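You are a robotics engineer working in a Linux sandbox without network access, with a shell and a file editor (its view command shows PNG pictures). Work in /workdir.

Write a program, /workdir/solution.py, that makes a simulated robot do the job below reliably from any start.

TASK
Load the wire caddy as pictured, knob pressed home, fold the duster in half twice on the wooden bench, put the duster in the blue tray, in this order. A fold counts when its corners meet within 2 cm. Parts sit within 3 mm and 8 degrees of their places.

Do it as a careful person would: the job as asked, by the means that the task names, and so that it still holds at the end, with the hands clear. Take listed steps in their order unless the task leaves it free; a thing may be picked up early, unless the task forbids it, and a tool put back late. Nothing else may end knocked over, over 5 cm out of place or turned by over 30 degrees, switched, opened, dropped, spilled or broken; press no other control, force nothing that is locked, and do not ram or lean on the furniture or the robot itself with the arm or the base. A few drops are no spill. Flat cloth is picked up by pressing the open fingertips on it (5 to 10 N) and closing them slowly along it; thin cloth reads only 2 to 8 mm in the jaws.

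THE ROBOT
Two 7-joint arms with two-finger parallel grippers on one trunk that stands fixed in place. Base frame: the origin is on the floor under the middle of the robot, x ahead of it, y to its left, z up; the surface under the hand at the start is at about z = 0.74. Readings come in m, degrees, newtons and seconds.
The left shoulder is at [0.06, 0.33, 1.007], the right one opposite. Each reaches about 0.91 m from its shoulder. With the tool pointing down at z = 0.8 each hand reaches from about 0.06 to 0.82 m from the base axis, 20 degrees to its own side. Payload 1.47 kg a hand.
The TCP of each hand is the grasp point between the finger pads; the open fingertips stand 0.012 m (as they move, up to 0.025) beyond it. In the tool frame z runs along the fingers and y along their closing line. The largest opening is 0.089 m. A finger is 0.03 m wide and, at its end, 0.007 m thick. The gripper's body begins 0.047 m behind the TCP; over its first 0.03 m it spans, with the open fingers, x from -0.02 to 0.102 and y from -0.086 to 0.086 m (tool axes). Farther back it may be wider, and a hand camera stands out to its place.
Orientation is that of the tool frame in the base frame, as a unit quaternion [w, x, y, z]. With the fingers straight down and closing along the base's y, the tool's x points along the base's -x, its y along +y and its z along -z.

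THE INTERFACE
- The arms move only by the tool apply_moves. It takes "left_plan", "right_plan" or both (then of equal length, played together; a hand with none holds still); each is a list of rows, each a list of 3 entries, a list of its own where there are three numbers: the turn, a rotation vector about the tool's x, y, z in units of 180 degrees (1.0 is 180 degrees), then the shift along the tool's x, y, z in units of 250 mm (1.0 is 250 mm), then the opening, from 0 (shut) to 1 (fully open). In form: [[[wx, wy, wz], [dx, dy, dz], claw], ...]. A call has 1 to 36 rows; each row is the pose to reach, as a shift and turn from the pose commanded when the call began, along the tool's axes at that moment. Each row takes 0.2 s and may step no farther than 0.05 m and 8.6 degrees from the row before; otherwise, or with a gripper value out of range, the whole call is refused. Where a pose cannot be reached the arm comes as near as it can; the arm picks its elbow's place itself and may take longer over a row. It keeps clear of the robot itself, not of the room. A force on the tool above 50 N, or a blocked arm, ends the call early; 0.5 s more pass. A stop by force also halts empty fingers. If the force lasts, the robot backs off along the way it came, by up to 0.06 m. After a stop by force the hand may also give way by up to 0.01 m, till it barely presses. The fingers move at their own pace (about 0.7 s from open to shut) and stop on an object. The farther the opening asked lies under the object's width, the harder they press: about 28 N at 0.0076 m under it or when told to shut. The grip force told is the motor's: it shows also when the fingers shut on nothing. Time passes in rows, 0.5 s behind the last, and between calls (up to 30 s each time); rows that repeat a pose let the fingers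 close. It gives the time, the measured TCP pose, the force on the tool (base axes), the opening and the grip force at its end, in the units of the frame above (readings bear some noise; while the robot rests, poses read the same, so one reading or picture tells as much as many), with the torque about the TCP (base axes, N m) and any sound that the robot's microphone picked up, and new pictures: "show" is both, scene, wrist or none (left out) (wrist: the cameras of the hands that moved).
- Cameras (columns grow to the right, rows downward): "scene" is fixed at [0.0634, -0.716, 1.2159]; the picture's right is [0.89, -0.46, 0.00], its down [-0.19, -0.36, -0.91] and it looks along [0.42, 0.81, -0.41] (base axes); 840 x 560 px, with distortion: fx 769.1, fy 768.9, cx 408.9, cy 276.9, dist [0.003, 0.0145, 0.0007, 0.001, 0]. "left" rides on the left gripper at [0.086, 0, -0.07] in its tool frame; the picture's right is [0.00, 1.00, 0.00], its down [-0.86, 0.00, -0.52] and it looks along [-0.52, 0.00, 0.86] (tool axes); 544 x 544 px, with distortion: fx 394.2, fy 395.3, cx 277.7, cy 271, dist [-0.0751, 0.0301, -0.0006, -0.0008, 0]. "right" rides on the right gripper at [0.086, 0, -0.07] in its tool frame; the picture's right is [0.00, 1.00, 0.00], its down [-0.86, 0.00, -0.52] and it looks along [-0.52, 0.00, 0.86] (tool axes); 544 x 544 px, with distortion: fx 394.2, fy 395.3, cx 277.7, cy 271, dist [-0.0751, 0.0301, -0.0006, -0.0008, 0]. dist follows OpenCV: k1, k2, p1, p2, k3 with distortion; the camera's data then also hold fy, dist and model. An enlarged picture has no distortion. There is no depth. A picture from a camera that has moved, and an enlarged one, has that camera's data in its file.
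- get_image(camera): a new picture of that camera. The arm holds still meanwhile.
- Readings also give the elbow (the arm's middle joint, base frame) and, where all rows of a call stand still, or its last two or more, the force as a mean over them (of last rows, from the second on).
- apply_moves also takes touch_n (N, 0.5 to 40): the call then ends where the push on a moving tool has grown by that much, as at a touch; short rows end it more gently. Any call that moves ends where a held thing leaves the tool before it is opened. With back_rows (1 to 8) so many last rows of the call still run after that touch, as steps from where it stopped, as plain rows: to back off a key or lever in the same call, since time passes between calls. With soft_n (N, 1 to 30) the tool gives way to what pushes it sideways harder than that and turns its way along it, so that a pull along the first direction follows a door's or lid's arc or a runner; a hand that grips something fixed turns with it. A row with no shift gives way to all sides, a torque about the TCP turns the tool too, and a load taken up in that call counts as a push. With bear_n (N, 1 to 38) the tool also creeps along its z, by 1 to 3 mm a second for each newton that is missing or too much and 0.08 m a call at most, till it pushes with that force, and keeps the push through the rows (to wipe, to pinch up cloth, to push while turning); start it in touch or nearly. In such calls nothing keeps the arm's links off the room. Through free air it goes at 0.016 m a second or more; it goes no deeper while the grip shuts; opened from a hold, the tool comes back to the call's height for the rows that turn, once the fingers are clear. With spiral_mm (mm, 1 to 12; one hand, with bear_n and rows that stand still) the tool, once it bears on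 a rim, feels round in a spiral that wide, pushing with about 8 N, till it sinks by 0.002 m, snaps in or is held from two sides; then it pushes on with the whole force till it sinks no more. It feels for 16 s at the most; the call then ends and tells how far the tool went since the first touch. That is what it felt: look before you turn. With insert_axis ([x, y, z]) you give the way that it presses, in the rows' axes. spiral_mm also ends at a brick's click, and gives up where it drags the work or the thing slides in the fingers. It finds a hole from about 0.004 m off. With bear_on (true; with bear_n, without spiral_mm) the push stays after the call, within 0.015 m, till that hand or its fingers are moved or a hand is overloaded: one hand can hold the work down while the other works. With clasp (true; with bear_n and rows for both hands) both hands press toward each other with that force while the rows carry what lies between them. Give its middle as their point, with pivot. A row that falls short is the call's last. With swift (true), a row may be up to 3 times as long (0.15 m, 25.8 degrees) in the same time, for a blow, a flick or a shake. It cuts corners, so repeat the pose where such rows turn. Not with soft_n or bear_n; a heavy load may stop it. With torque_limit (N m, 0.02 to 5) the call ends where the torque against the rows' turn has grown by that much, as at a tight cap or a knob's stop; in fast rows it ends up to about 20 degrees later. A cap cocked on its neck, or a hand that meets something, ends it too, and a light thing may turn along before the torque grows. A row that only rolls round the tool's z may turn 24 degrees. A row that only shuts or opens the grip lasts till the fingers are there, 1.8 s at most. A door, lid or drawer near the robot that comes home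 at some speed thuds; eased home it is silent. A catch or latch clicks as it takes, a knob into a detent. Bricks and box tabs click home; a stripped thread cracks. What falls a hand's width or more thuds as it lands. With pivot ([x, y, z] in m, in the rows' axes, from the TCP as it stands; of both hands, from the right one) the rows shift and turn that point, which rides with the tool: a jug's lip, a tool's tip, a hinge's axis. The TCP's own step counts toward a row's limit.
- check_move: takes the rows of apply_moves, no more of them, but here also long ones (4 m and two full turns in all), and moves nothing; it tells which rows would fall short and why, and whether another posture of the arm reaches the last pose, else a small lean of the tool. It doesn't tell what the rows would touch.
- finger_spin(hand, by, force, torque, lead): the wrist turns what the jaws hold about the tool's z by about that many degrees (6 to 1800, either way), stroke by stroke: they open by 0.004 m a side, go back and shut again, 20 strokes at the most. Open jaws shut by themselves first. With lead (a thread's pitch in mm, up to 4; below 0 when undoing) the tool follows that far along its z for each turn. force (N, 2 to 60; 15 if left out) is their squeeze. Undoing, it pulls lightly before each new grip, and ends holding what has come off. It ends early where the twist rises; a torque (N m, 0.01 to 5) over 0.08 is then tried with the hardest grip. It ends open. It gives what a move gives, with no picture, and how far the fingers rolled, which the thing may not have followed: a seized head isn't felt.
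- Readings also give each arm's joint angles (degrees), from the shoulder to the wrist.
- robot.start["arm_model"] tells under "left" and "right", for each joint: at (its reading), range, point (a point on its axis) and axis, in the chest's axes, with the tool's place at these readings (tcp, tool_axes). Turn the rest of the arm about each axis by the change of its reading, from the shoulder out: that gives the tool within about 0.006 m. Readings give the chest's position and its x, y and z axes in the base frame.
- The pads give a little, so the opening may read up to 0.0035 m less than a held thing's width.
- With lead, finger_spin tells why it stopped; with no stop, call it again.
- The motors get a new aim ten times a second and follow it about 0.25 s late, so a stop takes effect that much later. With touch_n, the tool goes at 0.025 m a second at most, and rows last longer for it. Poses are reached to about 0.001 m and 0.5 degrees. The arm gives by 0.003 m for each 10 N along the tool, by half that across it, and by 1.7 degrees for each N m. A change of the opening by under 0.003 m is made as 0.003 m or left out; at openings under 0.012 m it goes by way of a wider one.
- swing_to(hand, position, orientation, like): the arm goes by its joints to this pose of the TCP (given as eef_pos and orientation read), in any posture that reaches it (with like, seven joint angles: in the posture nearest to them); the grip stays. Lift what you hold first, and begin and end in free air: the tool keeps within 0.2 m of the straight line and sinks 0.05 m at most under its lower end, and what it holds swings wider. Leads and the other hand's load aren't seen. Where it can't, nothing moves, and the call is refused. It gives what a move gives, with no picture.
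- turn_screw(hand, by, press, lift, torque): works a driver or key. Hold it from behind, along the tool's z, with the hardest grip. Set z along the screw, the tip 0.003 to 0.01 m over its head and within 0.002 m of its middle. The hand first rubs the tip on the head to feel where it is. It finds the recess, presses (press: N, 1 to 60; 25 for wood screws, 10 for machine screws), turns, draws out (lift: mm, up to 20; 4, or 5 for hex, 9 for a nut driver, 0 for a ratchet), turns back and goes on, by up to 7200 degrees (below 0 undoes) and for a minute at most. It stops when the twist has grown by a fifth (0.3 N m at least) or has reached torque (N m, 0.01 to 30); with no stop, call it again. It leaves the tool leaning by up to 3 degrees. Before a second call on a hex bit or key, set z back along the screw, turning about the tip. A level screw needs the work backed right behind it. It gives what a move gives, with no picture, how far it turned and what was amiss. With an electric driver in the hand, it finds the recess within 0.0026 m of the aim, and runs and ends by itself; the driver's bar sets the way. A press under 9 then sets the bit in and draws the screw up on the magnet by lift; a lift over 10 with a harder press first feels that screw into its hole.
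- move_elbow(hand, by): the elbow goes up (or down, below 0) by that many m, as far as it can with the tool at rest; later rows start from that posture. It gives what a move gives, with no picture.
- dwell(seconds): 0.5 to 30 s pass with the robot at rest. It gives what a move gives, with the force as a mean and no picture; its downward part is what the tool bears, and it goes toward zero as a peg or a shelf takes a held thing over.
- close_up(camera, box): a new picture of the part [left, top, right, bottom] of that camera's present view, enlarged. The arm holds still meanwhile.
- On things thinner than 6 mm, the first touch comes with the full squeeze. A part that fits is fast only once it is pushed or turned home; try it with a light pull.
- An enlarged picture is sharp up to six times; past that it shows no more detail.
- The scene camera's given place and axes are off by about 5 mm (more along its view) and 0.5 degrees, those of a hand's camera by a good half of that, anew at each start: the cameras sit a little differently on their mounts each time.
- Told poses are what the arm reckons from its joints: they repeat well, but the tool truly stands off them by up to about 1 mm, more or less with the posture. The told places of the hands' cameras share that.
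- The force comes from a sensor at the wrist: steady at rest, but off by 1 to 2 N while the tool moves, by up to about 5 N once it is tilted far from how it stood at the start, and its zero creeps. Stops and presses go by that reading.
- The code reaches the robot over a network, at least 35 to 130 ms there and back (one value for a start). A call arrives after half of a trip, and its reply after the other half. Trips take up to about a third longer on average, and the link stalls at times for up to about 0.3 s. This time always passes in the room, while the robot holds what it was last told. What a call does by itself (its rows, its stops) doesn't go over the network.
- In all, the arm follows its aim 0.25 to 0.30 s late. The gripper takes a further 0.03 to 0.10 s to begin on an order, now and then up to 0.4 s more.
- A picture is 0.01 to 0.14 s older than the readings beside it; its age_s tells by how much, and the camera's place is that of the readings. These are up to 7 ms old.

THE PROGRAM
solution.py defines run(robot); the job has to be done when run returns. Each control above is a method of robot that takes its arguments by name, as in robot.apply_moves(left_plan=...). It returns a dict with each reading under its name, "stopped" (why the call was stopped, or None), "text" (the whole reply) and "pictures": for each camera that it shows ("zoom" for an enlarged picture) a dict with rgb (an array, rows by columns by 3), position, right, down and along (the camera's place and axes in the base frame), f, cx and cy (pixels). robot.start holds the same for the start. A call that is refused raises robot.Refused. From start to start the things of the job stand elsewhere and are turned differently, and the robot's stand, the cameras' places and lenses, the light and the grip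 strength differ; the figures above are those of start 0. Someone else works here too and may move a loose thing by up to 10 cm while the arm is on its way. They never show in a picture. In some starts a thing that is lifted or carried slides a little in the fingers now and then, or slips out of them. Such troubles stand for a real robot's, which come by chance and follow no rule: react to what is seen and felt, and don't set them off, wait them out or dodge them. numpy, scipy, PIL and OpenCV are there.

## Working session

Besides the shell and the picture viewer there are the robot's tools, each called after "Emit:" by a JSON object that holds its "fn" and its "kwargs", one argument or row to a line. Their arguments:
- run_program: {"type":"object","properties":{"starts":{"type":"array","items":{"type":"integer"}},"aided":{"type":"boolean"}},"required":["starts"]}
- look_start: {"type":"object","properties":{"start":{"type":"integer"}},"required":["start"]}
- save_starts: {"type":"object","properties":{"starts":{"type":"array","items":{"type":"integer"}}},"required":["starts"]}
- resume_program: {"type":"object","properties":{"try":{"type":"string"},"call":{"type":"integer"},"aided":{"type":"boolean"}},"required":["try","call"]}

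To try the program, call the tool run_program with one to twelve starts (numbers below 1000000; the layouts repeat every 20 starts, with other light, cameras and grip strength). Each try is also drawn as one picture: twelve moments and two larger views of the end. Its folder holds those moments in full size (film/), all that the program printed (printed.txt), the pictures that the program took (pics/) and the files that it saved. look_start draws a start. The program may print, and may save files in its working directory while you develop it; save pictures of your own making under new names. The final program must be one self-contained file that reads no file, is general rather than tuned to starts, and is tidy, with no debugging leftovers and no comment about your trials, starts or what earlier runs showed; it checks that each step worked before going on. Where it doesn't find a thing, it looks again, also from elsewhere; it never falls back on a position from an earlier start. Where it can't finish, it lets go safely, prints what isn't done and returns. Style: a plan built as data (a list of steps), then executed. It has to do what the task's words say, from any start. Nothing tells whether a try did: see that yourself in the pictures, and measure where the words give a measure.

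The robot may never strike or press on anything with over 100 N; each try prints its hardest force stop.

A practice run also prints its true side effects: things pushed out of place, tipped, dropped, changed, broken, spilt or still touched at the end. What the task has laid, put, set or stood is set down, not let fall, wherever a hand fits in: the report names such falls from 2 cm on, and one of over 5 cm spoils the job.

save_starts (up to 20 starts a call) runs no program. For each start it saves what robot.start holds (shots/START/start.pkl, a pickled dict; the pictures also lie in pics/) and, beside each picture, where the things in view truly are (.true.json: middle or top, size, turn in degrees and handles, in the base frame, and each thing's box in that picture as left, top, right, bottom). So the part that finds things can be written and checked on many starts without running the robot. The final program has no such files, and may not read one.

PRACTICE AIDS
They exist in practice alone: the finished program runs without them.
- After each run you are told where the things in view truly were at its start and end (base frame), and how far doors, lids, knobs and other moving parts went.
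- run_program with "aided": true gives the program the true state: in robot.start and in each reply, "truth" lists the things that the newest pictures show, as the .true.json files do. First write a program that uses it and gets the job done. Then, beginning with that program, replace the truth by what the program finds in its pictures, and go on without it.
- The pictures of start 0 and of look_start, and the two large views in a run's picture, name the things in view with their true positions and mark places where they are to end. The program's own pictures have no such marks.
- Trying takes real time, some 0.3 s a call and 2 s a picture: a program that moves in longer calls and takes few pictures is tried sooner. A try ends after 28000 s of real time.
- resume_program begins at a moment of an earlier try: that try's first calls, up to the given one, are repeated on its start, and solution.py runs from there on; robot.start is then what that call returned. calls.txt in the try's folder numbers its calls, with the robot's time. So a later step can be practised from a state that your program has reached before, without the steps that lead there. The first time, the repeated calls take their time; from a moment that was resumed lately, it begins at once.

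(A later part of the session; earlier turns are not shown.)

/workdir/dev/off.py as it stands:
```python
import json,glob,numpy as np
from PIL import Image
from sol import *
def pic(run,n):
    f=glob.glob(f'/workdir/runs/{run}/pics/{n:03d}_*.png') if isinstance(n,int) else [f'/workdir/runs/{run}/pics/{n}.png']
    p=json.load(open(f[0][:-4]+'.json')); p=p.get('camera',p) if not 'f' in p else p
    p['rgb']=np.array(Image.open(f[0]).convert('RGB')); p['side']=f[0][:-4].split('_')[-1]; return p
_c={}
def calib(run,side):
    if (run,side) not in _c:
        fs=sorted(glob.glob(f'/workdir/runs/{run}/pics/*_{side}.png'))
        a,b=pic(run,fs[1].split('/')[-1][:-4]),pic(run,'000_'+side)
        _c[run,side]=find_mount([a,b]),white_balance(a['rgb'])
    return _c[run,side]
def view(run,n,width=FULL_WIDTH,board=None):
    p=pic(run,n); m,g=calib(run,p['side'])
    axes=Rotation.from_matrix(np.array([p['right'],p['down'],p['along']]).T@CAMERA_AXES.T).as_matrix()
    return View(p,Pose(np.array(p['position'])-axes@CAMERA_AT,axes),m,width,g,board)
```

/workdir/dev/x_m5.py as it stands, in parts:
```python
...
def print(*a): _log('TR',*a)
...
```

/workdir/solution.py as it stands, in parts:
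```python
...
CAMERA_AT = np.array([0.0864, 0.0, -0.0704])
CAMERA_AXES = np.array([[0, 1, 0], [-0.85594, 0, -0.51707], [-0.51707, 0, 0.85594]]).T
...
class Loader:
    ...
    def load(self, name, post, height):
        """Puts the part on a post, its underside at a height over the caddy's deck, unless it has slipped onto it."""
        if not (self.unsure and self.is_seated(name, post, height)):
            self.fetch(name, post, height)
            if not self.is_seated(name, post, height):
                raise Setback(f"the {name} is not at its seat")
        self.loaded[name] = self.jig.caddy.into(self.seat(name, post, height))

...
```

View /tmp/two.png

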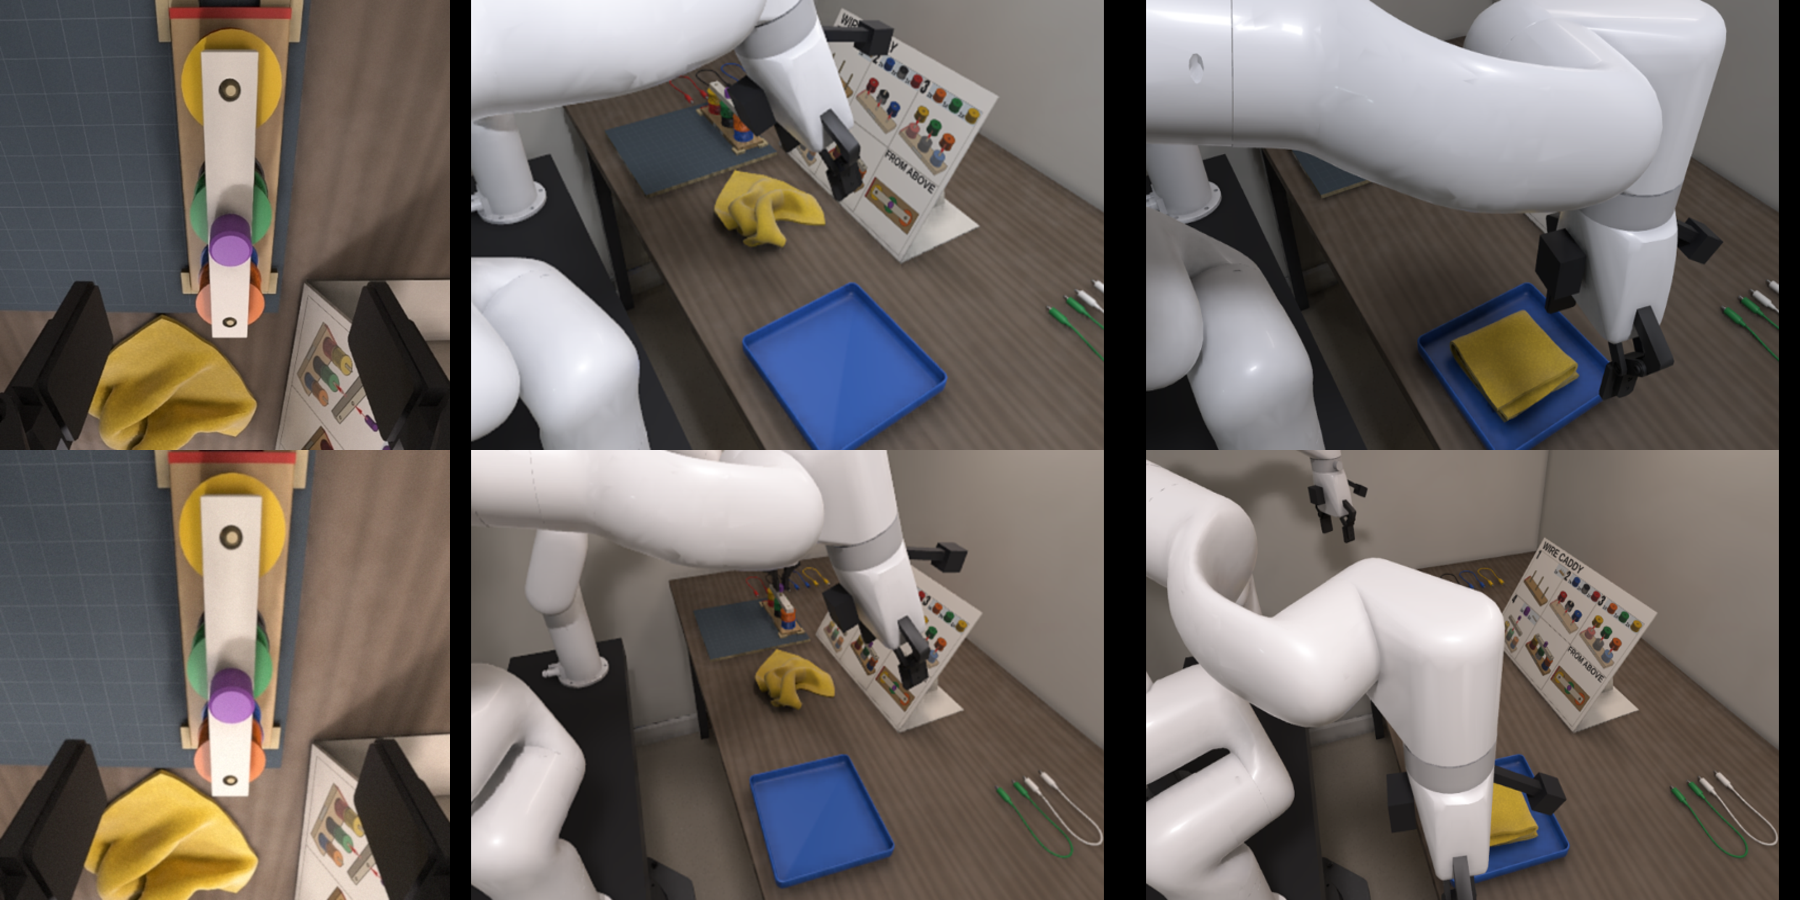

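```bash
cd /workdir/dev; cat > z7.py <<'E'
import glob,json,re,numpy as np
from off import pic,CAMERA_AT,CAMERA_AXES
for r in sorted(glob.glob('/workdir/runs/067_*')+glob.glob('/workdir/runs/068_*')):
    run=r.split('/')[-1]
    calls=[int(l.split()[0]) for l in open(r+'/calls.txt') if 'get_image' in l]
    fs=[f for f in sorted(glob.glob(r+'/pics/*.json')) if not f.split('/')[-1].startswith('000') and 'true' not in f]
    T=[]
    for f in fs:
        p=json.load(open(f)); p=p.get('camera',p) if 'f' not in p else p
        ax=np.array([p['right'],p['down'],p['along']]).T@CAMERA_AXES.T
        T.append((np.array(p['position'])-ax@CAMERA_AT,ax))
    m=[i for i,(t,ax) in enumerate(T) if abs(t[2]-0.871)<0.002 and ax[2,2]<-0.998 and fs[i].endswith('left.json')]
    m=[i for i in m if np.linalg.norm(T[i][0]-T[m[0]][0])<0.004]
    print(run[-3:],len(calls)==len(fs),[(fs[i].split('/')[-1][:3],calls[i]-calls[i-1],int(T[i-1][0][2]*1000)) for i in m[1:] if calls[i]-calls[i-1]>1])
E
python3 z7.py; md5sum ../solution.py solution_067.py; grep -n "open(\|pickle\|truth\|TODO\|print(" ../solution.py; grep -n "#" ../solution.py | grep -v -- "----"; grep -niE "trial|start [0-9]|earlier run|debug" ../solution.py
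```

```text
460 True [('114', 9, 832)]
461 True []
462 True [('080', 9, 833)]
463 True [('080', 9, 833)]
464 True []
465 True [('118', 9, 834), ('151', 9, 833), ('168', 9, 834)]
466 True []
467 True []
468 True [('112', 9, 832)]
469 True []
470 True [('022', 6, 833)]
471 True [('042', 7, 834), ('060', 9, 831)]
472 True [('025', 9, 831), ('044', 9, 833)]
473 True []
474 True []
475 True []
476 True []
477 True []
478 True []
479 True [('129', 9, 833)]
480 True []
481 True []
482 True []
483 True [('151', 9, 834)]
56ca45ddaed5e14c8f68377d2d93d78b  ../solution.py
56ca45ddaed5e14c8f68377d2d93d78b  solution_067.py
1931:            print(f"Stopped, because {setback}. Not done: " + "; ".join(rest.title for rest in PLAN[index:]) + ".")
1933:    print("The caddy is loaded, and the duster lies folded in the tray.")
295:# A shape is a function of the eye's place in the shape's own frame. It gives the edges that
296:# show from there, as an array of (point, direction) pairs.
```

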